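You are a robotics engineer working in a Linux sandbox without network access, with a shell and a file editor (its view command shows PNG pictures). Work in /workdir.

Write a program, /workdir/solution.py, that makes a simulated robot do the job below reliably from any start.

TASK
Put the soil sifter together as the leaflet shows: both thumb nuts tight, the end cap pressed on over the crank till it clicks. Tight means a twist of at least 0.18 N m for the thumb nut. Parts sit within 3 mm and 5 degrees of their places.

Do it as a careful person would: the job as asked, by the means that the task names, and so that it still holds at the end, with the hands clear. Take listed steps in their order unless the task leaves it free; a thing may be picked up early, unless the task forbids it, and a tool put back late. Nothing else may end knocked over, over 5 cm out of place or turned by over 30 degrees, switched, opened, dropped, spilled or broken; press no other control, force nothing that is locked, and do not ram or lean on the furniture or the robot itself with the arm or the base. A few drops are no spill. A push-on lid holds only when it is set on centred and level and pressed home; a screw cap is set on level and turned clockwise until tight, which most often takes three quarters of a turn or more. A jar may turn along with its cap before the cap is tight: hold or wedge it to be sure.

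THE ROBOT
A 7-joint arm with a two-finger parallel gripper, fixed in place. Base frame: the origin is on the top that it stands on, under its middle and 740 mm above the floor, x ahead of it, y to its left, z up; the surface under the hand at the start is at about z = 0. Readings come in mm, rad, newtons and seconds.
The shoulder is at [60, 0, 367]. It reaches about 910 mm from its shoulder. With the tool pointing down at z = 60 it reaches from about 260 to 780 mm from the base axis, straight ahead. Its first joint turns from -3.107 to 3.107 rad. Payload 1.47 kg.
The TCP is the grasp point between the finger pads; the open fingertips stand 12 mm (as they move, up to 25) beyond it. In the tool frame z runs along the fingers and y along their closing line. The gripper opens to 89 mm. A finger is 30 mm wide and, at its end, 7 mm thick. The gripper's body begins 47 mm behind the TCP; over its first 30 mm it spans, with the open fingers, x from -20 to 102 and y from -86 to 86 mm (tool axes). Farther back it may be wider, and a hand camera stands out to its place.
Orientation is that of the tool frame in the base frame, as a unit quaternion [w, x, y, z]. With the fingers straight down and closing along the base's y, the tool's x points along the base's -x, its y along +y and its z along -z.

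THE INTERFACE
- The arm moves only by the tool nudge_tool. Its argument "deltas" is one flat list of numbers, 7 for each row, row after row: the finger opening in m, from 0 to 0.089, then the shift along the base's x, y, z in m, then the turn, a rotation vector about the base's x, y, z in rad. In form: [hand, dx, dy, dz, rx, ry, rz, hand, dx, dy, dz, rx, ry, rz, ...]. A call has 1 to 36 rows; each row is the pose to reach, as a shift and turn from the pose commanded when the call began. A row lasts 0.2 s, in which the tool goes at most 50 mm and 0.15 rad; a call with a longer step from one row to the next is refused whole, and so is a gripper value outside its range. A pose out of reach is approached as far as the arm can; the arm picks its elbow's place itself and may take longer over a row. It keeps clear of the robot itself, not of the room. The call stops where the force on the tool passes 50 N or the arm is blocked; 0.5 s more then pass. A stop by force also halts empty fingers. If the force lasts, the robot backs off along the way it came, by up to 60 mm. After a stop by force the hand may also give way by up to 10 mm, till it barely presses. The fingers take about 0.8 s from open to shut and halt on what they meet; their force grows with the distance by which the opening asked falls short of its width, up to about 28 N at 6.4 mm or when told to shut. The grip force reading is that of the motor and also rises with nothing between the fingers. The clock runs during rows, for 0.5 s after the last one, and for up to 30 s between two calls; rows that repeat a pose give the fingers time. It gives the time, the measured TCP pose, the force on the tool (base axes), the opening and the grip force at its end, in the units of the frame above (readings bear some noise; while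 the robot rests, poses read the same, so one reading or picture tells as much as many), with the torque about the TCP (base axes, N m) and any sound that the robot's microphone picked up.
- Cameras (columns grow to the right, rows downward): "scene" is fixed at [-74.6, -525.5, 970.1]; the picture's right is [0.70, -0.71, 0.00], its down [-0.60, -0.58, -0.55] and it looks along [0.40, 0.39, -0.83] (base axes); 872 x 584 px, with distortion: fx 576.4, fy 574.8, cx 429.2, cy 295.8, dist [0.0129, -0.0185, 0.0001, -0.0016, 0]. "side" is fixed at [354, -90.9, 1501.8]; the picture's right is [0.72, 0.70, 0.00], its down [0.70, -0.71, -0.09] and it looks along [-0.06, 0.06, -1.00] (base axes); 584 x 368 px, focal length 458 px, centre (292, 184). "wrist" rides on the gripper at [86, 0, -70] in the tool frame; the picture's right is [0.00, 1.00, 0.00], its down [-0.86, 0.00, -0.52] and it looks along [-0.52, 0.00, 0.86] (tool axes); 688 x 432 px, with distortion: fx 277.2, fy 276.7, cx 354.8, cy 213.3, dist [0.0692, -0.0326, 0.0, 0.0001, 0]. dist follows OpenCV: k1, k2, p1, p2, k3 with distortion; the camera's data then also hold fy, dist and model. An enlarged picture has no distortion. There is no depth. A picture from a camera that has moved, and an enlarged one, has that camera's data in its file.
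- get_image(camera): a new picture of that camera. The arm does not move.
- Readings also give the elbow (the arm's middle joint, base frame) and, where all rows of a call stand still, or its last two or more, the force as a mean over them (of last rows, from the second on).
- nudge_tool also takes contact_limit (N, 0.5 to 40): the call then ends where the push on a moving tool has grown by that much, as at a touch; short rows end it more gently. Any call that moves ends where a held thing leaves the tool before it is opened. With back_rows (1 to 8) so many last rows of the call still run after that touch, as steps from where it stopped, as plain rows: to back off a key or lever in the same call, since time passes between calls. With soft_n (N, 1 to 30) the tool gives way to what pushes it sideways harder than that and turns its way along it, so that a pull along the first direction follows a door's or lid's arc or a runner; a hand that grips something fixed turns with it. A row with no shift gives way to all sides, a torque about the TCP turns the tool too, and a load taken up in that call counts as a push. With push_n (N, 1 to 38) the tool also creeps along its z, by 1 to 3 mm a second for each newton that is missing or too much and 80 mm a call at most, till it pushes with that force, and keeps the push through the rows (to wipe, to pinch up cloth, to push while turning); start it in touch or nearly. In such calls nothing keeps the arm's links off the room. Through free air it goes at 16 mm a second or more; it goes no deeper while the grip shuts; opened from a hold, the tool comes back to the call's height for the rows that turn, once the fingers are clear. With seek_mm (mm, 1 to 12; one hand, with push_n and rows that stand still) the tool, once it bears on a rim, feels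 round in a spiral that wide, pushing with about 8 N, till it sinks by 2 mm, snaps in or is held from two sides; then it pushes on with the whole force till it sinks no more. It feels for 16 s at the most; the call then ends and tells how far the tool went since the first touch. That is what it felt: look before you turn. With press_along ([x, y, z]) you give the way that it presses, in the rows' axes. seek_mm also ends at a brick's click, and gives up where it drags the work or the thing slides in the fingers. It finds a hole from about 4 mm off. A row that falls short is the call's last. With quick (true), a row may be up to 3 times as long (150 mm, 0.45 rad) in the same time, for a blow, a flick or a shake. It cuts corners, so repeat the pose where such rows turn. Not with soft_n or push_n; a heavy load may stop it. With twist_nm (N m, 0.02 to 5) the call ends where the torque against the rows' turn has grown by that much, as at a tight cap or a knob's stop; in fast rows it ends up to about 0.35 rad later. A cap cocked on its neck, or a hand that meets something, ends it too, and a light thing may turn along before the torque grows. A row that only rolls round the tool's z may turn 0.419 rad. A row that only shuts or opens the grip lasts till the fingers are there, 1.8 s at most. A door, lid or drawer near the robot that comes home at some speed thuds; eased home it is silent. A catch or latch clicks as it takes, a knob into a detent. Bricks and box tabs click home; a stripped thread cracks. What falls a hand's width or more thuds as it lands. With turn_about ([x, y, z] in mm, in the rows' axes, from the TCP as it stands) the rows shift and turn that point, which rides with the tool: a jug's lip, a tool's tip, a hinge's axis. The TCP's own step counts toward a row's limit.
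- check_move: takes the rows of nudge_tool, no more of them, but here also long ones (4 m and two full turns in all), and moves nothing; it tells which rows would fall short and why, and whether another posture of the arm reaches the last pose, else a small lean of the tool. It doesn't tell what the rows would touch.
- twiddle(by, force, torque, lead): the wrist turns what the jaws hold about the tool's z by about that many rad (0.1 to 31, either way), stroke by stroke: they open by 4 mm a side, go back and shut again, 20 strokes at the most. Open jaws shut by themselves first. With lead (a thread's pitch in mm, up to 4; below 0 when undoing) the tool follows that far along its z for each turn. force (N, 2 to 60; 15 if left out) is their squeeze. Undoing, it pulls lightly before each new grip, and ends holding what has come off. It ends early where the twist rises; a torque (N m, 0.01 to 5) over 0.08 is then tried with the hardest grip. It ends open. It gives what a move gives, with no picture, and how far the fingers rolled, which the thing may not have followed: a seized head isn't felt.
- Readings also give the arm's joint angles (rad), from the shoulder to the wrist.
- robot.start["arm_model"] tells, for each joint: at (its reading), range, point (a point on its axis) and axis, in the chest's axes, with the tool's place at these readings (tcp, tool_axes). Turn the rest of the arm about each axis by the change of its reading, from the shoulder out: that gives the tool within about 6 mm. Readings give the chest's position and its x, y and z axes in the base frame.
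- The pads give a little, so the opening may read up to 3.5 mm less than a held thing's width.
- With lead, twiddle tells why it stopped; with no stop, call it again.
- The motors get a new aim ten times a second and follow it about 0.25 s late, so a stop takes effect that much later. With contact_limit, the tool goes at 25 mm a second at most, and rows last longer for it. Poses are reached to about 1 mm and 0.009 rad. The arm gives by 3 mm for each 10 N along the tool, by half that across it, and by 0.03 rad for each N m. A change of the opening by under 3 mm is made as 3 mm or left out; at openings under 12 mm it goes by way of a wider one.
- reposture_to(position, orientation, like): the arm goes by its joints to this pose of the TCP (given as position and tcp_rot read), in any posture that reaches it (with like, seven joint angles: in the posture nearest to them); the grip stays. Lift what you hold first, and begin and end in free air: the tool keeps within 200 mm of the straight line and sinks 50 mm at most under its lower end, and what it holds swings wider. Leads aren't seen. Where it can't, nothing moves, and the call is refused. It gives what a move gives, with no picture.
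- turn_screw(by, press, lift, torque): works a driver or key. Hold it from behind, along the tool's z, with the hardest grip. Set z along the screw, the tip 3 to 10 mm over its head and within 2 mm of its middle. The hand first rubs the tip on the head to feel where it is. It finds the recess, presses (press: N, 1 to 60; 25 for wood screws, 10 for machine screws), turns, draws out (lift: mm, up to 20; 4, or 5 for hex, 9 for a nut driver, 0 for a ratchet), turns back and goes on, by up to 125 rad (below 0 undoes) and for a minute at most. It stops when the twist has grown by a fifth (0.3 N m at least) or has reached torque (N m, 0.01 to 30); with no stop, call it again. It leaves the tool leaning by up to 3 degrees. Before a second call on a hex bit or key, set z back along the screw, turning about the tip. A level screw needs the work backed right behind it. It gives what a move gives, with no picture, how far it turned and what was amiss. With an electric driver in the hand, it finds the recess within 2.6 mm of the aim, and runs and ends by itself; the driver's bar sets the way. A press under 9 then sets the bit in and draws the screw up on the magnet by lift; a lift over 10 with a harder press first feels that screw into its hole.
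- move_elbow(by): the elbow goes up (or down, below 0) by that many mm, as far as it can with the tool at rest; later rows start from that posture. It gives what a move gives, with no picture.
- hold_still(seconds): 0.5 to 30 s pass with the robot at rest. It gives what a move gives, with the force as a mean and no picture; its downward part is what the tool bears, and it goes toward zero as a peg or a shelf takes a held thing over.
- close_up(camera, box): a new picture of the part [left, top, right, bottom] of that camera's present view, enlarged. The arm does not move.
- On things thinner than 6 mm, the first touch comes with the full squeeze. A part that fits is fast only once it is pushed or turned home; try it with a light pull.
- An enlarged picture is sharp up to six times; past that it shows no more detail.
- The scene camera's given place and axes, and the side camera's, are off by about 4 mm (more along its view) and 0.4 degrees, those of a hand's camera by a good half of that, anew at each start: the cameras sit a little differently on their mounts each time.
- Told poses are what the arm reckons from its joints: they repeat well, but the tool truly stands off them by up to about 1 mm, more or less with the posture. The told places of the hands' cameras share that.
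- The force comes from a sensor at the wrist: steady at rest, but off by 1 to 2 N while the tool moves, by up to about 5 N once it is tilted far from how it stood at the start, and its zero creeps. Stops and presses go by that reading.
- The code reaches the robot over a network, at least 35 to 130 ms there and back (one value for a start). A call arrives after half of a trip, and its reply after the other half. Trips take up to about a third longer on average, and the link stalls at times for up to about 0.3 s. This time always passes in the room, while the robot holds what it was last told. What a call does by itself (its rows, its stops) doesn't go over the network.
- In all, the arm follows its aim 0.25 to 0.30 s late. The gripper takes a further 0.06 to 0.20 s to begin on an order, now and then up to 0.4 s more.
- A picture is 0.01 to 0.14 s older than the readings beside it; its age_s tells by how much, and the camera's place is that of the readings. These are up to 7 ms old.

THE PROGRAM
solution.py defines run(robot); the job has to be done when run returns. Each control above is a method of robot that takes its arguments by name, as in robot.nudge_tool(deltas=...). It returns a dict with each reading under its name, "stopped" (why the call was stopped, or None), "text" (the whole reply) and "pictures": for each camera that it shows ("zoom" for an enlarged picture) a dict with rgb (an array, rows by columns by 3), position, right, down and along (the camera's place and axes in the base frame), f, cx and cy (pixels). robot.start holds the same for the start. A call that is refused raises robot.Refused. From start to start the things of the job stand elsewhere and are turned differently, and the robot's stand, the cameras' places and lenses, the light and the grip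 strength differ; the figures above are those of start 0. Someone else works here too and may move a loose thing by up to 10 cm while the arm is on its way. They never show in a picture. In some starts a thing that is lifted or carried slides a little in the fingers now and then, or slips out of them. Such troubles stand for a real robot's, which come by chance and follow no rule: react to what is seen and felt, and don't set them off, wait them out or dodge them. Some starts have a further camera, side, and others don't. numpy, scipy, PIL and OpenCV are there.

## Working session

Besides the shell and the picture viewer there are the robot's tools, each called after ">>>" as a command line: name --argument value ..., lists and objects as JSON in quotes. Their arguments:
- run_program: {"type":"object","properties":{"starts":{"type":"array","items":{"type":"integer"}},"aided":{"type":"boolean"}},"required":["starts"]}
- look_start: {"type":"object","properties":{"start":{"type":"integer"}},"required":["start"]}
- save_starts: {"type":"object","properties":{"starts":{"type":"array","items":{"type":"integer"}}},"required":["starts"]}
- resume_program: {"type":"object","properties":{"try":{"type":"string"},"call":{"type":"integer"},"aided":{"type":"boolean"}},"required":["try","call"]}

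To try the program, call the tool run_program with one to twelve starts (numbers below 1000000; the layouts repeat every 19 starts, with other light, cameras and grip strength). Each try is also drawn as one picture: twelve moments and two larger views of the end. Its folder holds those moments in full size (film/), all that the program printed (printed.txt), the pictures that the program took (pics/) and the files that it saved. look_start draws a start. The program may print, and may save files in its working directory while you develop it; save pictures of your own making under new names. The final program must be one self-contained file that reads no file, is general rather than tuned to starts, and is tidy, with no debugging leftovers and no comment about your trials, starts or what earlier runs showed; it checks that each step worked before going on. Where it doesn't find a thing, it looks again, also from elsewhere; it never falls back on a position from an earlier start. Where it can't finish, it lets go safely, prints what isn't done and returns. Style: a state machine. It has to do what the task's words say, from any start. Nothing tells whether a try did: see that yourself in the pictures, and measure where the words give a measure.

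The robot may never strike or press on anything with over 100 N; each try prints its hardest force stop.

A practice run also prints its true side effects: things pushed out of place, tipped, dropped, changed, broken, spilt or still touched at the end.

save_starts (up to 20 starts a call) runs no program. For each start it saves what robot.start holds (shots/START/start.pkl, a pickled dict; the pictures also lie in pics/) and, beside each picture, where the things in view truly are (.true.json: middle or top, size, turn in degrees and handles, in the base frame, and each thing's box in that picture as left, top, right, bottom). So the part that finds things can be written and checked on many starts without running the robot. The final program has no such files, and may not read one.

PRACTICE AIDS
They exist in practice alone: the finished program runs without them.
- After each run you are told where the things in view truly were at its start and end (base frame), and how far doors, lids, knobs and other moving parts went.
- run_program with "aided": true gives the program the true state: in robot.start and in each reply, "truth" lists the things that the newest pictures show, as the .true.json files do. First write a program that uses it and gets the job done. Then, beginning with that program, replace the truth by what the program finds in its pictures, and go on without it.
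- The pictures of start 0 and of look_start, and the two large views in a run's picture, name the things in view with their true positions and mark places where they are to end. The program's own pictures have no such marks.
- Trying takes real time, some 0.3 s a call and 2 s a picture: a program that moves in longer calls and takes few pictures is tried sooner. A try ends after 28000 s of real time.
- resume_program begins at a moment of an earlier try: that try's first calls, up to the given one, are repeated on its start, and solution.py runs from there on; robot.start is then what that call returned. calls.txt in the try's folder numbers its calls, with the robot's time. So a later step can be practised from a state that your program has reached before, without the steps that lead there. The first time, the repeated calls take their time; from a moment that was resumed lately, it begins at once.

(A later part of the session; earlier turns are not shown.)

>>> run_program --starts '[57,58,61,63,64,65,67,69,70,71,73,75]' --aided true

```text
start 57: the program ran to its end; ended at 11 s after 3 calls; force stops 0; side effects: none; picture: runs/021_start57/film.png
truly, at the start (base frame, mm): sifter stand middle [327.0, 6.0, 68.0], turned 15.0 degrees; sifter drum middle [223.0, 224.0, 35.0], turned -85.0 degrees; blue mesh middle [416.0, 367.0, 19.0], turned 81.0 degrees; red paddle middle [406.0, -353.0, 21.0], turned -69.0 degrees; green bridge middle [171.0, -312.0, 26.0], turned -93.0 degrees; crank middle [330.0, -292.0, 30.0], turned -37.0 degrees; thumb nut middle [334.0, -403.0, 17.0], turned 123.0 degrees; thumb nut middle [283.0, -485.0, 14.0], turned 2.0 degrees; yellow end cap middle [285.0, -349.0, 17.0], turned 48.0 degrees; right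 sifter parts board middle [291.0, -319.0, 19.0], turned -93.0 degrees; sifter leaflet middle [590.0, -12.0, 133.0], turned -91.0 degrees
truly, at the end (base frame, mm): sifter stand middle [327.0, 6.0, 68.0], turned 15.0 degrees; sifter drum middle [223.0, 224.0, 35.0], turned -85.0 degrees; blue mesh middle [416.0, 367.0, 19.0], turned 81.0 degrees; red paddle middle [406.0, -353.0, 21.0], turned -69.0 degrees; green bridge middle [171.0, -312.0, 26.0], turned -93.0 degrees; crank middle [330.0, -292.0, 30.0], turned -37.0 degrees; thumb nut middle [334.0, -403.0, 17.0], turned 123.0 degrees; thumb nut middle [283.0, -485.0, 14.0], turned 2.0 degrees; yellow end cap middle [285.0, -349.0, 17.0], turned 48.0 degrees; right sifter parts board middle [291.0, -319.0, 19.0], turned -93.0 degrees; sifter leaflet middle [590.0, -12.0, 133.0], turned -91.0 degrees
1 setback: could not look round
6 setback: could not look round
11 setback: could not look round
Not done: drum, mesh, paddle, bridge, thumb nut, thumb nut, crank, end cap (could not look round).

start 58: the program ran to its end; ended at 1106 s after 685 calls; force stops 0; side effects: none; picture: runs/021_start58/film.png
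truly, at the start (base frame, mm): sifter stand middle [326.0, -118.0, 68.0], turned -24.0 degrees; sifter drum middle [237.0, 116.0, 35.0], turned -84.0 degrees; blue mesh middle [432.0, 247.0, 19.0], turned 84.0 degrees; red paddle middle [439.0, -387.0, 52.0], turned -169.0 degrees; green bridge middle [200.0, -425.0, 26.0], turned -90.0 degrees; crank middle [499.0, -511.0, 16.0], turned -60.0 degrees; thumb nut middle [280.0, -364.0, 17.0], turned 139.0 degrees; thumb nut middle [289.0, -472.0, 17.0], turned 46.0 degrees; yellow end cap middle [315.0, -538.0, 17.0], turned 144.0 degrees; right sifter parts board middle [320.0, -425.0, 19.0], turned -90.0 degrees; sifter leaflet middle [594.0, -117.0, 133.0], turned -90.0 degrees
truly, at the end (base frame, mm): sifter stand middle [327.0, -128.0, 68.0], turned -18.0 degrees; sifter drum middle [328.0, -127.0, 84.0], turned 103.0 degrees; blue mesh middle [327.0, -127.0, 81.0], turned -112.0 degrees; red paddle middle [327.0, -128.0, 122.0], turned -13.0 degrees; green bridge middle [327.0, -127.0, 123.0], turned -18.0 degrees; crank middle [320.0, -158.0, 159.0], turned -103.0 degrees; thumb nut middle [417.0, -157.0, 136.0], turned 72.0 degrees; thumb nut middle [238.0, -99.0, 136.0], turned 68.0 degrees; yellow end cap middle [326.0, -130.0, 164.0], turned -60.0 degrees; sifter leaflet middle [594.0, -117.0, 133.0], turned -90.0 degrees; right sifter parts board middle [320.0, -425.0, 19.0], turned -90.0 degrees; left sifter parts board middle [303.0, 185.0, 5.0], turned -84.0 degrees
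566 setback: the thumb nut does not sit in its place
The sifter is put together: both nuts are tight and the cap has clicked on.

start 61: the program ran to its end; ended at 1118 s after 705 calls; force stops 0; side effects: none; picture: runs/021_start61/film.png
truly, at the start (base frame, mm): sifter stand middle [325.0, -119.0, 68.0], turned 74.0 degrees; sifter drum middle [248.0, 123.0, 35.0], turned -90.0 degrees; blue mesh middle [402.0, 257.0, 19.0], turned -90.0 degrees; red paddle middle [385.0, -422.0, 52.0], turned -17.0 degrees; green bridge middle [200.0, -425.0, 26.0], turned -90.0 degrees; crank middle [372.0, -533.0, 30.0], turned -14.0 degrees; thumb nut middle [487.0, -383.0, 13.0], turned 99.0 degrees; thumb nut middle [490.0, -428.0, 10.0], turned -69.0 degrees; yellow end cap middle [280.0, -500.0, 17.0], turned -90.0 degrees; sifter leaflet middle [590.0, -120.0, 133.0], turned -90.0 degrees; right sifter parts board middle [320.0, -425.0, 19.0], turned -90.0 degrees; left sifter parts board middle [320.0, 185.0, 5.0], turned -90.0 degrees
truly, at the end (base frame, mm): sifter stand middle [327.0, -117.0, 68.0], turned 73.0 degrees; sifter drum middle [326.0, -116.0, 84.0], turned -106.0 degrees; blue mesh middle [326.0, -116.0, 81.0], turned 110.0 degrees; red paddle middle [326.0, -116.0, 121.0], turned -106.0 degrees; green bridge middle [327.0, -117.0, 123.0], turned -107.0 degrees; crank middle [298.0, -108.0, 160.0], turned 164.0 degrees; thumb nut middle [354.0, -27.0, 136.0], turned -104.0 degrees; thumb nut middle [300.0, -207.0, 136.0], turned 133.0 degrees; yellow end cap middle [326.0, -116.0, 163.0], turned -72.0 degrees; sifter leaflet middle [590.0, -120.0, 133.0], turned -90.0 degrees; left sifter parts board middle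 [320.0, 185.0, 5.0], turned -90.0 degrees; right sifter parts board middle [320.0, -425.0, 19.0], turned -90.0 degrees
796 setback: the part slipped from the fingers
845 setback: found no place for the crank
902 setback: the part slipped from the fingers
The sifter is put together: both nuts are tight and the cap has clicked on.

start 63: the program ran to its end; ended at 955 s after 594 calls; force stops 0; side effects: none; picture: runs/021_start63/film.png
truly, at the start (base frame, mm): sifter stand middle [266.0, -171.0, 68.0], turned 69.0 degrees; sifter drum middle [237.0, 72.0, 35.0], turned -86.0 degrees; blue mesh middle [432.0, 189.0, 19.0], turned 86.0 degrees; red paddle middle [430.0, -456.0, 52.0], turned 72.0 degrees; green bridge middle [200.0, -475.0, 26.0], turned -90.0 degrees; crank middle [435.0, -629.0, 25.0], turned 89.0 degrees; thumb nut middle [280.0, -385.0, 17.0], turned -90.0 degrees; thumb nut middle [345.0, -424.0, 17.0], turned 176.0 degrees; yellow end cap middle [337.0, -577.0, 17.0], turned 72.0 degrees; sifter leaflet middle [590.0, -170.0, 133.0], turned -90.0 degrees; left sifter parts board middle [304.0, 138.0, 5.0], turned -86.0 degrees
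truly, at the end (base frame, mm): sifter stand middle [261.0, -173.0, 68.0], turned 68.0 degrees; sifter drum middle [261.0, -172.0, 84.0], turned 128.0 degrees; blue mesh middle [261.0, -172.0, 81.0], turned -71.0 degrees; red paddle middle [261.0, -172.0, 121.0], turned 68.0 degrees; green bridge middle [262.0, -172.0, 123.0], turned -112.0 degrees; crank middle [234.0, -161.0, 160.0], turned 158.0 degrees; thumb nut middle [297.0, -86.0, 136.0], turned -172.0 degrees; thumb nut middle [226.0, -260.0, 136.0], turned -1.0 degrees; yellow end cap middle [261.0, -172.0, 163.0], turned 101.0 degrees; sifter leaflet middle [590.0, -170.0, 133.0], turned -90.0 degrees; right sifter parts board middle [320.0, -475.0, 19.0], turned -90.0 degrees; left sifter parts board middle [304.0, 138.0, 5.0], turned -86.0 degrees
288 setback: the paddle is not where it was
The sifter is put together: both nuts are tight and the cap has clicked on.

start 64: the program ran to its end; ended at 923 s after 609 calls; force stops 0; side effects: none; picture: runs/021_start64/film.png
truly, at the start (base frame, mm): sifter stand middle [335.0, -116.0, 68.0], turned 83.0 degrees; sifter drum middle [222.0, 111.0, 35.0], turned -89.0 degrees; blue mesh middle [460.0, 230.0, 18.0], turned -118.0 degrees; red paddle middle [406.0, -412.0, 52.0], turned -16.0 degrees; green bridge middle [179.0, -407.0, 26.0], turned -92.0 degrees; crank middle [324.0, -487.0, 30.0], turned -173.0 degrees; thumb nut middle [311.0, -410.0, 17.0], turned 176.0 degrees; thumb nut middle [443.0, -567.0, 17.0], turned -4.0 degrees; yellow end cap middle [285.0, -542.0, 17.0], turned -34.0 degrees; sifter leaflet middle [593.0, -139.0, 133.0], turned -91.0 degrees; left sifter parts board middle [293.0, 173.0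, 5.0], turned -89.0 degrees; right sifter parts board middle [299.0, -412.0, 19.0], turned -92.0 degrees
truly, at the end (base frame, mm): sifter stand middle [333.0, -116.0, 68.0], turned 84.0 degrees; sifter drum middle [333.0, -115.0, 84.0], turned 23.0 degrees; blue mesh middle [333.0, -115.0, 81.0], turned -13.0 degrees; red paddle middle [333.0, -115.0, 121.0], turned 83.0 degrees; green bridge middle [334.0, -115.0, 123.0], turned 84.0 degrees; crank middle [304.0, -112.0, 160.0], turned 173.0 degrees; thumb nut middle [343.0, -23.0, 136.0], turned -66.0 degrees; thumb nut middle [323.0, -209.0, 136.0], turned -129.0 degrees; yellow end cap middle [333.0, -115.0, 163.0], turned 154.0 degrees; sifter leaflet middle [593.0, -139.0, 133.0], turned -91.0 degrees; left sifter parts board middle [293.0, 173.0, 5.0], turned -89.0 degrees; right sifter parts board middle [299.0, -412.0, 19.0], turned -92.0 degrees
188 setback: the part slipped from the fingers
329 setback: the part slipped from the fingers
The sifter is put together: both nuts are tight and the cap has clicked on.

start 65: the program ran to its end; ended at 1063 s after 678 calls; force stops 0; side effects: none; picture: runs/021_start65/film.png
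truly, at the start (base frame, mm): sifter stand middle [318.0, -304.0, 68.0], turned -80.0 degrees; sifter drum middle [235.0, -67.0, 35.0], turned -90.0 degrees; blue mesh middle [438.0, 46.0, 19.0], turned -2.0 degrees; red paddle middle [360.0, -705.0, 52.0], turned -165.0 degrees; green bridge middle [200.0, -625.0, 26.0], turned -90.0 degrees; crank middle [339.0, -566.0, 30.0], turned -113.0 degrees; thumb nut middle [489.0, -657.0, 12.0], turned -124.0 degrees; thumb nut middle [280.0, -615.0, 17.0], turned -90.0 degrees; yellow end cap middle [286.0, -568.0, 17.0], turned -21.0 degrees; left sifter parts board middle [307.0, -5.0, 5.0], turned -90.0 degrees; sifter leaflet middle [590.0, -320.0, 133.0], turned -90.0 degrees; potted snake plant middle [603.0, 235.0, 289.0], turned 90.0 degrees
truly, at the end (base frame, mm): sifter stand middle [315.0, -303.0, 68.0], turned -80.0 degrees; sifter drum middle [316.0, -303.0, 84.0], turned 100.0 degrees; blue mesh middle [316.0, -304.0, 81.0], turned 95.0 degrees; red paddle middle [316.0, -303.0, 121.0], turned 98.0 degrees; green bridge middle [316.0, -304.0, 123.0], turned 100.0 degrees; crank middle [346.0, -298.0, 159.0], turned 8.0 degrees; thumb nut middle [331.0, -396.0, 136.0], turned -169.0 degrees; thumb nut middle [299.0, -210.0, 136.0], turned -84.0 degrees; yellow end cap middle [317.0, -303.0, 164.0], turned 136.0 degrees; sifter leaflet middle [590.0, -320.0, 133.0], turned -90.0 degrees; left sifter parts board middle [307.0, -5.0, 5.0], turned -90.0 degrees; right sifter parts board middle [320.0, -625.0, 19.0], turned -90.0 degrees
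truly, parts that move: brown carton right bottom flap turns from 90 (shut) to 0 (open) degrees: -0 at the start, -0 to -0 on the way, -0 at the end; brown carton right wall turns from 90 (shut) to 0 (open) degrees: 2 at the start, 2 to 2 on the way, 2 at the end; brown carton back bottom flap turns from 90 (shut) to 0 (open) degrees: 0 at the start, 0 to 0 on the way, 0 at the end
419 setback: the part slipped from the fingers
The sifter is put together: both nuts are tight and the cap has clicked on.

start 67: the program ran to its end; ended at 1419 s after 909 calls; force stops 1, the hardest at 50 N; side effects: none; picture: runs/021_start67/film.png
truly, at the start (base frame, mm): sifter stand middle [307.0, -213.0, 68.0], turned -89.0 degrees; sifter drum middle [230.0, 48.0, 35.0], turned -90.0 degrees; blue mesh middle [411.0, 125.0, 19.0], turned -87.0 degrees; red paddle middle [404.0, -493.0, 53.0], turned -91.0 degrees; green bridge middle [198.0, -555.0, 26.0], turned -91.0 degrees; crank middle [291.0, -587.0, 30.0], turned 52.0 degrees; thumb nut middle [276.0, -479.0, 17.0], turned 85.0 degrees; thumb nut middle [488.0, -497.0, 12.0], turned -20.0 degrees; yellow end cap middle [440.0, -680.0, 17.0], turned 31.0 degrees; right sifter parts board middle [318.0, -556.0, 19.0], turned -91.0 degrees
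truly, at the end (base frame, mm): sifter stand middle [306.0, -209.0, 68.0], turned -92.0 degrees; sifter drum middle [307.0, -210.0, 84.0], turned 27.0 degrees; blue mesh middle [307.0, -210.0, 81.0], turned 9.0 degrees; red paddle middle [306.0, -209.0, 122.0], turned -91.0 degrees; green bridge middle [307.0, -209.0, 123.0], turned -92.0 degrees; crank middle [275.0, -209.0, 159.0], turned 179.0 degrees; thumb nut middle [302.0, -303.0, 136.0], turned -91.0 degrees; thumb nut middle [310.0, -115.0, 136.0], turned 179.0 degrees; yellow end cap middle [304.0, -209.0, 164.0], turned 118.0 degrees; sifter leaflet middle [590.0, -220.0, 133.0], turned -90.0 degrees; left sifter parts board middle [302.0, 110.0, 5.0], turned -90.0 degrees
191 setback: the drum is not where it was
244 setback: the part slipped from the fingers
485 setback: the part slipped from the fingers
970 setback: the part slipped from the fingers
1079 setback: the part slipped from the fingers
The sifter is put together: both nuts are tight and the cap has clicked on.

start 69: the program ran to its end; ended at 960 s after 657 calls; force stops 0; side effects: none; picture: runs/021_start69/film.png
truly, at the start (base frame, mm): sifter stand middle [332.0, -76.0, 68.0], turned 150.0 degrees; sifter drum middle [238.0, 177.0, 35.0], turned -91.0 degrees; blue mesh middle [428.0, 242.0, 19.0], turned -174.0 degrees; red paddle middle [394.0, -319.0, 53.0], turned -93.0 degrees; green bridge middle [185.0, -372.0, 26.0], turned -93.0 degrees; crank middle [348.0, -484.0, 30.0], turned -80.0 degrees; thumb nut middle [320.0, -344.0, 17.0], turned -47.0 degrees; thumb nut middle [294.0, -394.0, 17.0], turned 175.0 degrees; yellow end cap middle [492.0, -499.0, 8.0], turned -160.0 degrees; sifter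 leaflet middle [590.0, -70.0, 133.0], turned -90.0 degrees
truly, at the end (base frame, mm): sifter stand middle [332.0, -75.0, 68.0], turned 151.0 degrees; sifter drum middle [332.0, -74.0, 84.0], turned 149.0 degrees; blue mesh middle [332.0, -74.0, 81.0], turned -147.0 degrees; red paddle middle [333.0, -74.0, 121.0], turned -30.0 degrees; green bridge middle [332.0, -75.0, 123.0], turned -30.0 degrees; crank middle [348.0, -48.0, 159.0], turned 60.0 degrees; thumb nut middle [414.0, -121.0, 136.0], turned 91.0 degrees; thumb nut middle [250.0, -29.0, 136.0], turned -119.0 degrees; yellow end cap middle [333.0, -73.0, 164.0], turned -164.0 degrees; sifter leaflet middle [590.0, -70.0, 133.0], turned -90.0 degrees; right sifter parts board middle [305.0, -379.0, 19.0], turned -93.0 degrees; left sifter parts board middle [312.0, 238.0, 5.0], turned -91.0 degrees
274 setback: the part slipped from the fingers
The sifter is put together: both nuts are tight and the cap has clicked on.

start 70: the program ran to its end; ended at 891 s after 582 calls; force stops 0; side effects: none; picture: runs/021_start70/film.png
truly, at the start (base frame, mm): sifter stand middle [314.0, -164.0, 68.0], turned 89.0 degrees; sifter drum middle [248.0, 73.0, 35.0], turned -90.0 degrees; blue mesh middle [440.0, 146.0, 19.0], turned 163.0 degrees; red paddle middle [450.0, -639.0, 12.0], turned 7.0 degrees; green bridge middle [162.0, -483.0, 26.0], turned -82.0 degrees; crank middle [287.0, -393.0, 30.0], turned -95.0 degrees; thumb nut middle [306.0, -580.0, 17.0], turned -111.0 degrees; thumb nut middle [381.0, -396.0, 17.0], turned 144.0 degrees; yellow end cap middle [310.0, -454.0, 17.0], turned -80.0 degrees; sifter leaflet middle [595.0, -193.0, 133.0], turned -90.0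 degrees
truly, at the end (base frame, mm): sifter stand middle [309.0, -166.0, 68.0], turned 85.0 degrees; sifter drum middle [308.0, -166.0, 84.0], turned 145.0 degrees; blue mesh middle [308.0, -166.0, 81.0], turned -1.0 degrees; red paddle middle [309.0, -166.0, 121.0], turned 85.0 degrees; green bridge middle [309.0, -166.0, 123.0], turned -95.0 degrees; crank middle [280.0, -163.0, 160.0], turned 175.0 degrees; thumb nut middle [301.0, -260.0, 136.0], turned 144.0 degrees; thumb nut middle [316.0, -72.0, 136.0], turned 82.0 degrees; yellow end cap middle [309.0, -166.0, 163.0], turned -38.0 degrees; sifter leaflet middle [595.0, -193.0, 133.0], turned -90.0 degrees; right sifter parts board middle [281.0, -465.0, 19.0], turned -82.0 degrees; left sifter parts board middle [320.0, 135.0, 5.0], turned -90.0 degrees
The sifter is put together: both nuts are tight and the cap has clicked on.

start 71: the program ran to its end; ended at 1452 s after 797 calls; force stops 1, the hardest at 126 N; side effects: none; picture: runs/021_start71/film.png
truly, at the start (base frame, mm): sifter stand middle [325.0, 78.0, 68.0], turned 75.0 degrees; sifter drum middle [212.0, 333.0, 35.0], turned -89.0 degrees; blue mesh middle [449.0, 450.0, 18.0], turned -174.0 degrees; red paddle middle [324.0, -204.0, 52.0], turned 29.0 degrees; green bridge middle [200.0, -225.0, 26.0], turned -90.0 degrees; crank middle [295.0, -90.0, 30.0], turned -15.0 degrees; thumb nut middle [348.0, -336.0, 17.0], turned 138.0 degrees; thumb nut middle [288.0, -344.0, 17.0], turned -124.0 degrees; yellow end cap middle [458.0, -396.0, 10.0], turned -2.0 degrees; sifter leaflet middle [590.0, 80.0, 133.0], turned -90.0 degrees; right sifter parts board middle [320.0, -225.0, 19.0], turned -90.0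 degrees
truly, at the end (base frame, mm): sifter stand middle [359.0, 133.0, 71.0], turned 33.0 degrees; sifter drum middle [359.0, 132.0, 87.0], turned -145.0 degrees; blue mesh middle [359.0, 131.0, 84.0], turned -155.0 degrees; red paddle middle [360.0, 131.0, 124.0], turned 33.0 degrees; green bridge middle [359.0, 131.0, 126.0], turned 33.0 degrees; crank middle [295.0, -90.0, 30.0], turned -15.0 degrees; thumb nut middle [438.0, 183.0, 140.0], turned 173.0 degrees; thumb nut middle [288.0, -344.0, 17.0], turned -124.0 degrees; yellow end cap middle [458.0, -396.0, 10.0], turned -2.0 degrees; yellow cloth middle [397.0, 698.0, 25.0], its own corners [[465.0, 763.0, 1.0], [411.0, 678.0, 1.0], [316.0, 566.0, 1.0], [359.0, 791.0, 4.0]], 25% lying open; potted snake plant middle [602.0, 635.0, 289.0], turned 90.0 degrees; left sifter parts board middle [283.0, 395.0, 5.0], turned -89.0 degrees; green tape gun middle [96.0, 748.0, 29.0], turned 4.0 degrees; brown carton back top flap middle [168.0, 955.0, 11.0], turned to 0.0 degrees (shut 90.0, open 0.0)
truly, parts that move: brown carton back top flap turns from 90 (shut) to 0 (open) degrees: 0 at the start, 0 to 0 on the way, 0 at the end; brown carton right top flap turns from 90 (shut) to 0 (open) degrees: -0 at the start, -0 to -0 on the way, -0 at the end; brown carton right wall turns from 90 (shut) to 0 (open) degrees: 2 at the start, 2 to 2 on the way, 2 at the end; brown carton right bottom flap turns from 90 (shut) to 0 (open) degrees: -0 at the start, -0 to -0 on the way, -0 at the end; brown carton back wall turns from 90 (shut) to 0 (open) degrees: 178 at the start, 178 to 178 on the way, 178 at the end; brown carton back bottom flap turns from 90 (shut) to 0 (open) degrees: 0 at the start, 0 to 0 on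 the way, 0 at the end
540 setback: the thumb nut does not sit in its place
564 setback: there is no room to turn the nut
570 setback: the arm was stopped on its way: the force on the tool passed its limit at 126 N (the readings are from after the stop); the commanded pose is now the measured one
573 setback: the part slipped from the fingers
730 setback: the thumb nut is not to be seen
856 setback: the thumb nut is not to be seen
1032 setback: the thumb nut is not to be seen
1166 setback: the thumb nut is not to be seen
1331 setback: the thumb nut is not to be seen
1448 setback: the thumb nut is not to be seen
Not done: thumb nut, thumb nut, crank, end cap (the thumb nut is not to be seen).

start 73: the program ran to its end; ended at 1179 s after 688 calls; force stops 0; side effects: none; picture: runs/021_start73/film.png
truly, at the start (base frame, mm): sifter stand middle [312.0, -316.0, 68.0], turned -163.0 degrees; sifter drum middle [241.0, -79.0, 35.0], turned 177.0 degrees; blue mesh middle [462.0, 48.0, 18.0], turned 21.0 degrees; red paddle middle [405.0, -560.0, 53.0], turned -90.0 degrees; green bridge middle [200.0, -625.0, 26.0], turned -90.0 degrees; crank middle [423.0, -675.0, 30.0], turned 148.0 degrees; thumb nut middle [279.0, -628.0, 17.0], turned -33.0 degrees; thumb nut middle [336.0, -693.0, 17.0], turned -102.0 degrees; yellow end cap middle [340.0, -572.0, 17.0], turned 174.0 degrees; sifter leaflet middle [595.0, -323.0, 133.0], turned -89.0 degrees; right sifter parts board middle [320.0, -625.0, 19.0], turned -90.0 degrees
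truly, at the end (base frame, mm): sifter stand middle [303.0, -305.0, 68.0], turned -168.0 degrees; sifter drum middle [304.0, -304.0, 84.0], turned -47.0 degrees; blue mesh middle [303.0, -304.0, 81.0], turned -75.0 degrees; red paddle middle [303.0, -305.0, 121.0], turned 13.0 degrees; green bridge middle [304.0, -305.0, 123.0], turned 12.0 degrees; crank middle [423.0, -675.0, 30.0], turned 148.0 degrees; thumb nut middle [211.0, -325.0, 136.0], turned -79.0 degrees; thumb nut middle [395.0, -284.0, 136.0], turned 163.0 degrees; yellow end cap middle [340.0, -572.0, 17.0], turned 174.0 degrees; right sifter parts board middle [320.0, -625.0, 19.0], turned -90.0 degrees; left sifter parts board middle [291.0, -17.0, 5.0], turned -90.0 degrees; sifter leaflet middle [595.0, -323.0, 133.0], turned -89.0 degrees
truly, parts that move: brown carton right bottom flap turns from 90 (shut) to 0 (open) degrees: -0 at the start, -0 to -0 on the way, -0 at the end; brown carton right wall turns from 90 (shut) to 0 (open) degrees: 2 at the start, 2 to 2 on the way, 2 at the end; brown carton back bottom flap turns from 90 (shut) to 0 (open) degrees: 0 at the start, 0 to 0 on the way, 0 at the end
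791 setback: the thumb nut does not sit in its place
818 setback: the thumb nut is caught on something
864 setback: the thumb nut is caught on something
910 setback: the thumb nut is caught on something
954 setback: the thumb nut is caught on something
997 setback: the thumb nut is caught on something
1042 setback: the thumb nut is caught on something
1086 setback: the thumb nut is caught on something
1129 setback: the thumb nut is caught on something
1174 setback: the thumb nut is caught on something
Not done: thumb nut, crank, end cap (the thumb nut is caught on something).

start 75: the program ran to its end; ended at 990 s after 669 calls; force stops 0; side effects: none; picture: runs/021_start75/film.png
truly, at the start (base frame, mm): sifter stand middle [314.0, -59.0, 68.0], turned -16.0 degrees; sifter drum middle [210.0, 174.0, 35.0], turned -93.0 degrees; blue mesh middle [436.0, 254.0, 19.0], turned 110.0 degrees; red paddle middle [405.0, -310.0, 53.0], turned -90.0 degrees; green bridge middle [200.0, -375.0, 26.0], turned -90.0 degrees; crank middle [434.0, -509.0, 33.0], turned 116.0 degrees; thumb nut middle [470.0, -338.0, 17.0], turned -104.0 degrees; thumb nut middle [287.0, -288.0, 17.0], turned 67.0 degrees; yellow end cap middle [351.0, -367.0, 17.0], turned 9.0 degrees; right sifter parts board middle [320.0, -375.0, 19.0], turned -90.0 degrees; sifter leaflet middle [590.0, -70.0, 133.0], turned -90.0 degrees
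truly, at the end (base frame, mm): sifter stand middle [314.0, -56.0, 68.0], turned -16.0 degrees; sifter drum middle [313.0, -56.0, 84.0], turned 104.0 degrees; blue mesh middle [313.0, -57.0, 81.0], turned 19.0 degrees; red paddle middle [313.0, -56.0, 121.0], turned -12.0 degrees; green bridge middle [313.0, -56.0, 123.0], turned -16.0 degrees; crank middle [307.0, -86.0, 159.0], turned -102.0 degrees; thumb nut middle [223.0, -30.0, 136.0], turned 105.0 degrees; thumb nut middle [404.0, -81.0, 136.0], turned -22.0 degrees; yellow end cap middle [313.0, -57.0, 164.0], turned 106.0 degrees; sifter leaflet middle [590.0, -70.0, 133.0], turned -90.0 degrees; left sifter parts board middle [285.0, 232.0, 5.0], turned -93.0 degrees; right sifter parts board middle [320.0, -375.0, 19.0], turned -90.0 degrees
395 setback: the bridge does not go in
The sifter is put together: both nuts are tight and the cap has clicked on.
```

```bash
cd /workdir
cat runs/021_start57/log.txt | cut -c1-200 | head; sed -n '/INSERT thumb nut/,$p' runs/021_start71/log.txt | cut -c1-210 | head -75
```

```text
[   0.0 #0] SURVEY  q [-0.5  0.  -0.1  2.   0.   1.1  2.5] real 0
[   0.8 #1]   travel False to [ 142. -355.  415.] 0.7s
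[   0.8 #1]   travel False to [ 328. -247.  415.] 0.7s
[   0.8 #1]   travel False to [421. -52. 415.] 0.7s
[   0.8 #1]   travel False to [387. 161. 415.] 0.7s
[   0.8 #1]   travel False to [239. 317. 415.] 0.7s
[   0.8 #1]   travel False to [ 29. 363. 415.] 0.7s
[   0.8 #1] SETBACK could not look round
[   0.8 #1] RECOVER  q [-0.5  0.  -0.1  2.   0.   1.1  2.5] real 24
[   0.8 #1] SURVEY  q [-0.5  0.  -0.1  2.   0.   1.1  2.5] real 24
[ 369.8 #223] INSERT thumb nut q [-0.8  0.3 -0.1  2.4  0.   0.5  2.2] real 536
[ 374.3 #226]   held v58 score 0.90/0.90 slid [-0.1 -0.7 -0.1] [-0.1 -0.3 -0.1] at [350.4 169.8 200. ] yaw -75.3 tilt 0.4 | err [ 0.4 -0.2 -1. ] true yaw -120.0 tilt 0
[ 375.6 #228]   fit stand v59 score 0.75 moved [-0.9  0.2 -0.4] at [322.9  77.7  67.6] yaw 74.0 tilt 0.1 | err [-2.1 -0.3 -0.4] true yaw 75.0 tilt 0
[ 378.9 #231]   held v60 score 0.89/0.89 slid [-0.1  0.   0.1] [-0. -0.  0.] at [348.7 168.1 165.6] yaw -75.8 tilt 0.0 | err [-0.3  0.1 -1.4] true yaw -121.0 tilt 0
[ 378.9 #231]   fit stand v61 score 0.66 moved [ 1.  -1.4 -0.1] at [323.8  76.3  67.9] yaw 74.1 tilt 0.0 | err [-1.2 -1.7 -0.1] true yaw 75.0 tilt 0
[ 384.1 #234]      nudge [  0.     0.   -25.63] [0. 0. 0.] pos [349.5, 166.0, 160.8] F [1.0, 1.4, -1.9] Tz -0.02 open 28.4 stopped in row 11: the force on the tool 
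[ 384.1 #234]   felt down: off [ 0.2  0.2 -1.4]
[ 384.1 #234] TIGHTEN thumb nut q [ 1.  -0.1 -0.5  2.7 -0.1  0.5  2. ] real 557
[ 511.2 #299]      nudge [ 0.    0.   -0.52] [ 0.    0.   -2.62] pos [347.6, 165.0, 153.7] F [3.3, -3.5, -0.4] Tz -0.2 open 28.0 stopped in row 3: the torque grew by the 
[ 515.0 #302]   final twist, zero 0.0
[ 516.0 #303]      nudge [0. 0. 0.] [ 0.    0.   -0.07] pos [349.7, 164.1, 155.5] F [3.8, -5.9, -0.5] Tz 0.13 open 28.8  
[ 517.1 #304]      nudge [0. 0. 0.] [ 0.    0.   -0.04] pos [349.8, 164.3, 155.5] F [3.8, -5.6, -0.2] Tz 0.14 open 28.8  
[ 518.1 #305]      nudge [0. 0. 0.] [ 0.    0.   -0.04] pos [349.6, 164.6, 155.5] F [3.0, -5.7, -0.8] Tz 0.13 open 28.8  
[ 519.2 #306]      nudge [0. 0. 0.] [ 0.    0.   -0.04] pos [349.5, 164.9, 155.5] F [2.5, -4.7, -0.4] Tz 0.1 open 28.8  
[ 520.2 #307]      nudge [0. 0. 0.] [ 0.    0.   -0.07] pos [348.8, 165.2, 155.6] F [2.3, -4.1, 0.0] Tz 0.0 open 28.4  
[ 521.4 #308]      nudge [0. 0. 0.] [ 0.    0.   -0.07] pos [348.5, 165.7, 155.6] F [1.7, -2.0, -0.8] Tz 0.19 open 28.0  
[ 522.4 #309]      nudge [0. 0. 0.] [ 0.    0.   -0.04] pos [348.5, 166.0, 155.5] F [1.5, -2.2, 0.2] Tz 0.2 open 28.0  
[ 523.5 #310]      nudge [0. 0. 0.] [ 0.    0.   -0.04] pos [348.4, 166.2, 155.5] F [1.3, -2.8, 0.6] Tz 0.29 open 28.0  
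[ 524.5 #311]      nudge [0. 0. 0.] [ 0.    0.   -0.04] pos [348.4, 166.5, 155.5] F [2.0, -4.1, -0.4] Tz 0.22 open 28.0  
[ 525.6 #312]      nudge [0. 0. 0.] [ 0.    0.   -0.04] pos [348.6, 166.6, 155.6] F [0.3, 0.4, -0.3] Tz 0.37 open 28.4  
[ 525.6 #312]   -> True
[ 525.6 #312] RELEASE thumb nut q [ 0.3 -0.1  0.2  2.7  0.   0.5  0.7] real 1022
[ 529.8 #315] CHECK thumb nut q [ 0.3 -0.3  0.2  2.7  0.1  0.8  0.7] real 1027
[ 532.3 #318]   fit stand v62 score 0.68 moved [-1.5  0.7  0.8] at [322.3  77.   68.8] yaw 70.2 tilt 0.1 | err [-1.7 -1.   0.8] true yaw 70.0 tilt 0
[ 533.6 #320]   fit thumb nut v63 score 0.32 moved [0. 0. 0.] at [353.  166.2 136.9] yaw -16.4 tilt 0.1 | err [-4.   0.2  0.9] true yaw -145.0 tilt 0
[ 539.9 #326]   fit thumb nut v65 score 0.83 moved [ 0.7 -3.3 -2.4] at [356.4 165.8 134.5] yaw -10.5 tilt 0.2 | err [-0.6 -0.2 -1.5] true yaw -145.0 tilt 0
[ 539.9 #326] SETBACK the thumb nut does not sit in its place
[ 539.9 #326] RECOVER thumb nut q [ 0.6 -0.2 -0.1  2.5 -0.   0.8 -0.6] real 1034
[ 541.0 #327] FIND thumb nut q [ 0.6 -0.2 -0.1  2.5 -0.   0.8 -0.6] real 1035
[ 547.7 #334]   guess thumb nut half 77 contrast 0.71 at [357. 168. 139.] 2.7s
[ 547.7 #334]   locate thumb nut v67 score 0.82 1.7s at [356.5 166.  134.7] yaw 79.6 tilt 0.2 | err [-0.5  0.  -1.3] true yaw -145.0 tilt 0
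[ 547.7 #334] PICK thumb nut q [ 0.4 -0.2  0.   2.6  0.   0.8  0.7] real 1044
[ 547.7 #334]   grasp direct True w 29 open 55.0 lean 0 cam [0.18 0.98 0.  ] at [357. 166. 156.] slide [0. 0. 0.] 0.6s
[ 558.2 #338]   fit thumb nut v68 score 0.81 moved [ 0.   0.1 -0.1] at [356.5 166.1 134.6] yaw 79.6 tilt 0.2 | err [-0.5  0.1 -1.4] true yaw -145.0 tilt 0
[ 564.4 #342] TIGHTEN thumb nut q [ 0.8 -0.1 -0.3  2.7 -0.   0.5 -0.9] real 1055
[ 564.4 #342] SETBACK there is no room to turn the nut
[ 564.4 #342] RECOVER thumb nut q [ 0.8 -0.1 -0.3  2.7 -0.   0.5 -0.9] real 1055
[ 565.8 #343]      nudge [ 0.  0. 70.] [0. 0. 0.] pos [354.3, 165.1, 158.7] F [0.6, 4.0, -6.9] Tz 0.02 open 28.0 stopped in row 4: the force on the tool  
[ 565.8 #343] SET_DOWN thumb nut q [ 0.8 -0.1 -0.3  2.7 -0.   0.5 -0.9] real 1061
[ 566.9 #345]   held v69 score 0.83/0.83 slid [0.1 0.1 0.2] [-0.2  0.2 -0.3] at [354.4 165.9 136.7] yaw 80.0 tilt 0.5 | err [-0.6 -0.1 -1.3] true yaw -145.0 tilt 1
[ 570.0 #347]       reposture_to [323.2, 318.3, 161.3] the force on the tool passed its limit at 126 N (the readings are from after the stop); the commanded pose is now the measured one 
[ 570.0 #347] SETBACK the arm was stopped on its way: the force on the tool passed its limit at 126 N (the readings are from after the stop); the commanded pose is now the measured one
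[ 570.0 #347] RECOVER thumb nut q [ 0.9  0.1 -0.   2.5  0.   0.5 -0.7] real 1088
[ 570.0 #347] INSERT thumb nut q [ 0.9  0.1 -0.   2.5  0.   0.5 -0.7] real 1088
[ 573.1 #348]       reposture_to [355.5, 225.3, 221.8] the held thing left the tool; the commanded pose is now the measured one 
[ 573.1 #348] SETBACK the part slipped from the fingers
[ 573.1 #348] RECOVER thumb nut q [ 0.3 -0.2  0.4  2.6  0.1  0.7  1. ] real 1112
[ 574.3 #349] FIND thumb nut q [ 0.3 -0.2  0.4  2.6  0.1  0.7  1. ] real 1118
[ 581.9 #356]   guess thumb nut half 213 contrast 0.66 at [399. 228. 141.] 7.2s
[ 595.1 #362]   guess thumb nut half 77 contrast 0.11 at [368. 216.  36.] 1.4s
[ 595.1 #362]   locate thumb nut v71 score 0.26 1.7s at [368.2 214.3  35.4] yaw 69.2 tilt 90.6 | err [ -29.8  -12.7 -108.6] true yaw -172.0 tilt 2
[ 603.2 #365]   guess thumb nut half 77 contrast 0.20 at [404. 196.  36.] 1.7s
[ 603.2 #365]   locate thumb nut v74 score 0.23 1.9s at [412.  193.6  31. ] yaw 128.8 tilt 23.5 | err [  15.   -34.4 -113. ] true yaw -172.0 tilt 2
[ 603.2 #365]   guess thumb nut half 213 contrast 0.54 at [380. 140. 142.] 7.2s
[ 620.5 #371]   guess thumb nut half 77 contrast 0.44 at [354. 121.  24.] 2.8s
[ 620.5 #371]   locate thumb nut v76 score 0.00 0.4s at [353.6 120.6  23.5] yaw 60.0 tilt 90.0 | err [ -45.4 -106.4 -120.5] true yaw -172.0 tilt 2
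[ 627.7 #374]   guess thumb nut half 77 contrast 0.30 at [382. 138.  90.] 3.2s
[ 627.7 #374]   locate thumb nut v79 score 0.43 1.8s at [358.5 151.9  76.2] yaw 15.3 tilt 156.7 | err [-40.5 -75.1 -67.8] true yaw -172.0 tilt 2
[ 653.9 #392]   guess thumb nut half 743 contrast 0.62 at [376. 614.  20.] 3.9s
[ 672.8 #401]   guess thumb nut half 77 contrast 0.31 at [401. 634.  36.] 1.4s
[ 672.8 #401]   locate thumb nut v81 score 0.23 1.1s at [401.2 634.1  28. ] yaw -35.9 tilt 87.7 | err [   2.2  407.1 -116. ] true yaw -172.0 tilt 2
[ 678.6 #404]   guess thumb nut half 77 contrast 0.27 at [383. 621.  36.] 1.6s
[ 678.6 #404]   locate thumb nut v84 score 0.18 1.4s at [383.6 621.4  34.8] yaw 78.5 tilt 104.2 | err [ -15.4  394.4 -109.2] true yaw -172.0 tilt 2
[ 678.6 #404]   guess thumb nut half 743 contrast 0.61 at [ 44. 701.  20.] 3.8s
[ 695.0 #410]   guess thumb nut half 77 contrast 0.43 at [ 41. 705.  24.] 1.4s
[ 695.0 #410]   locate thumb nut v86 score 0.21 1.0s at [ 42.9 707.8  24.5] yaw 138.8 tilt 76.3 | err [-356.1  480.8 -119.5] true yaw -172.0 tilt 2
[ 701.2 #413]   guess thumb nut half 77 contrast 0.48 at [ 42. 706.  15.] 1.5s
[ 701.2 #413]   locate thumb nut v89 score 0.18 1.4s at [ 44.8 700.8  21.5] yaw -92.8 tilt 56.0 | err [-354.2  473.8 -122.5] true yaw -172.0 tilt 2
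[ 701.2 #413]   guess thumb nut half 743 contrast 0.59 at [409. 634.  20.] 3.9s
[ 718.7 #419]   guess thumb nut half 77 contrast 0.35 at [405. 637.  36.] 1.4s
[ 718.7 #419]   locate thumb nut v91 score 0.20 1.1s at [410.5 641.8  15.6] yaw 111.9 tilt 58.6 | err [  11.5  414.8 -128.4] true yaw -172.0 tilt 2
[ 730.4 #427]   guess thumb nut half 77 contrast 0.36 at [411. 638.  15.] 1.5s
[ 730.4 #427]   locate thumb nut v94 score 0.15 1.3s at [413.4 640.9  13.9] yaw 61.9 tilt 51.2 | err [  16.4  413.9 -130.1] true yaw -172.0 tilt 2
[ 730.4 #427] SETBACK the thumb nut is not to be seen
[ 730.4 #427] RECOVER thumb nut q [ 0.5  1.   0.4  2.1 -0.3 -0.9 -0.4] real 1347
```

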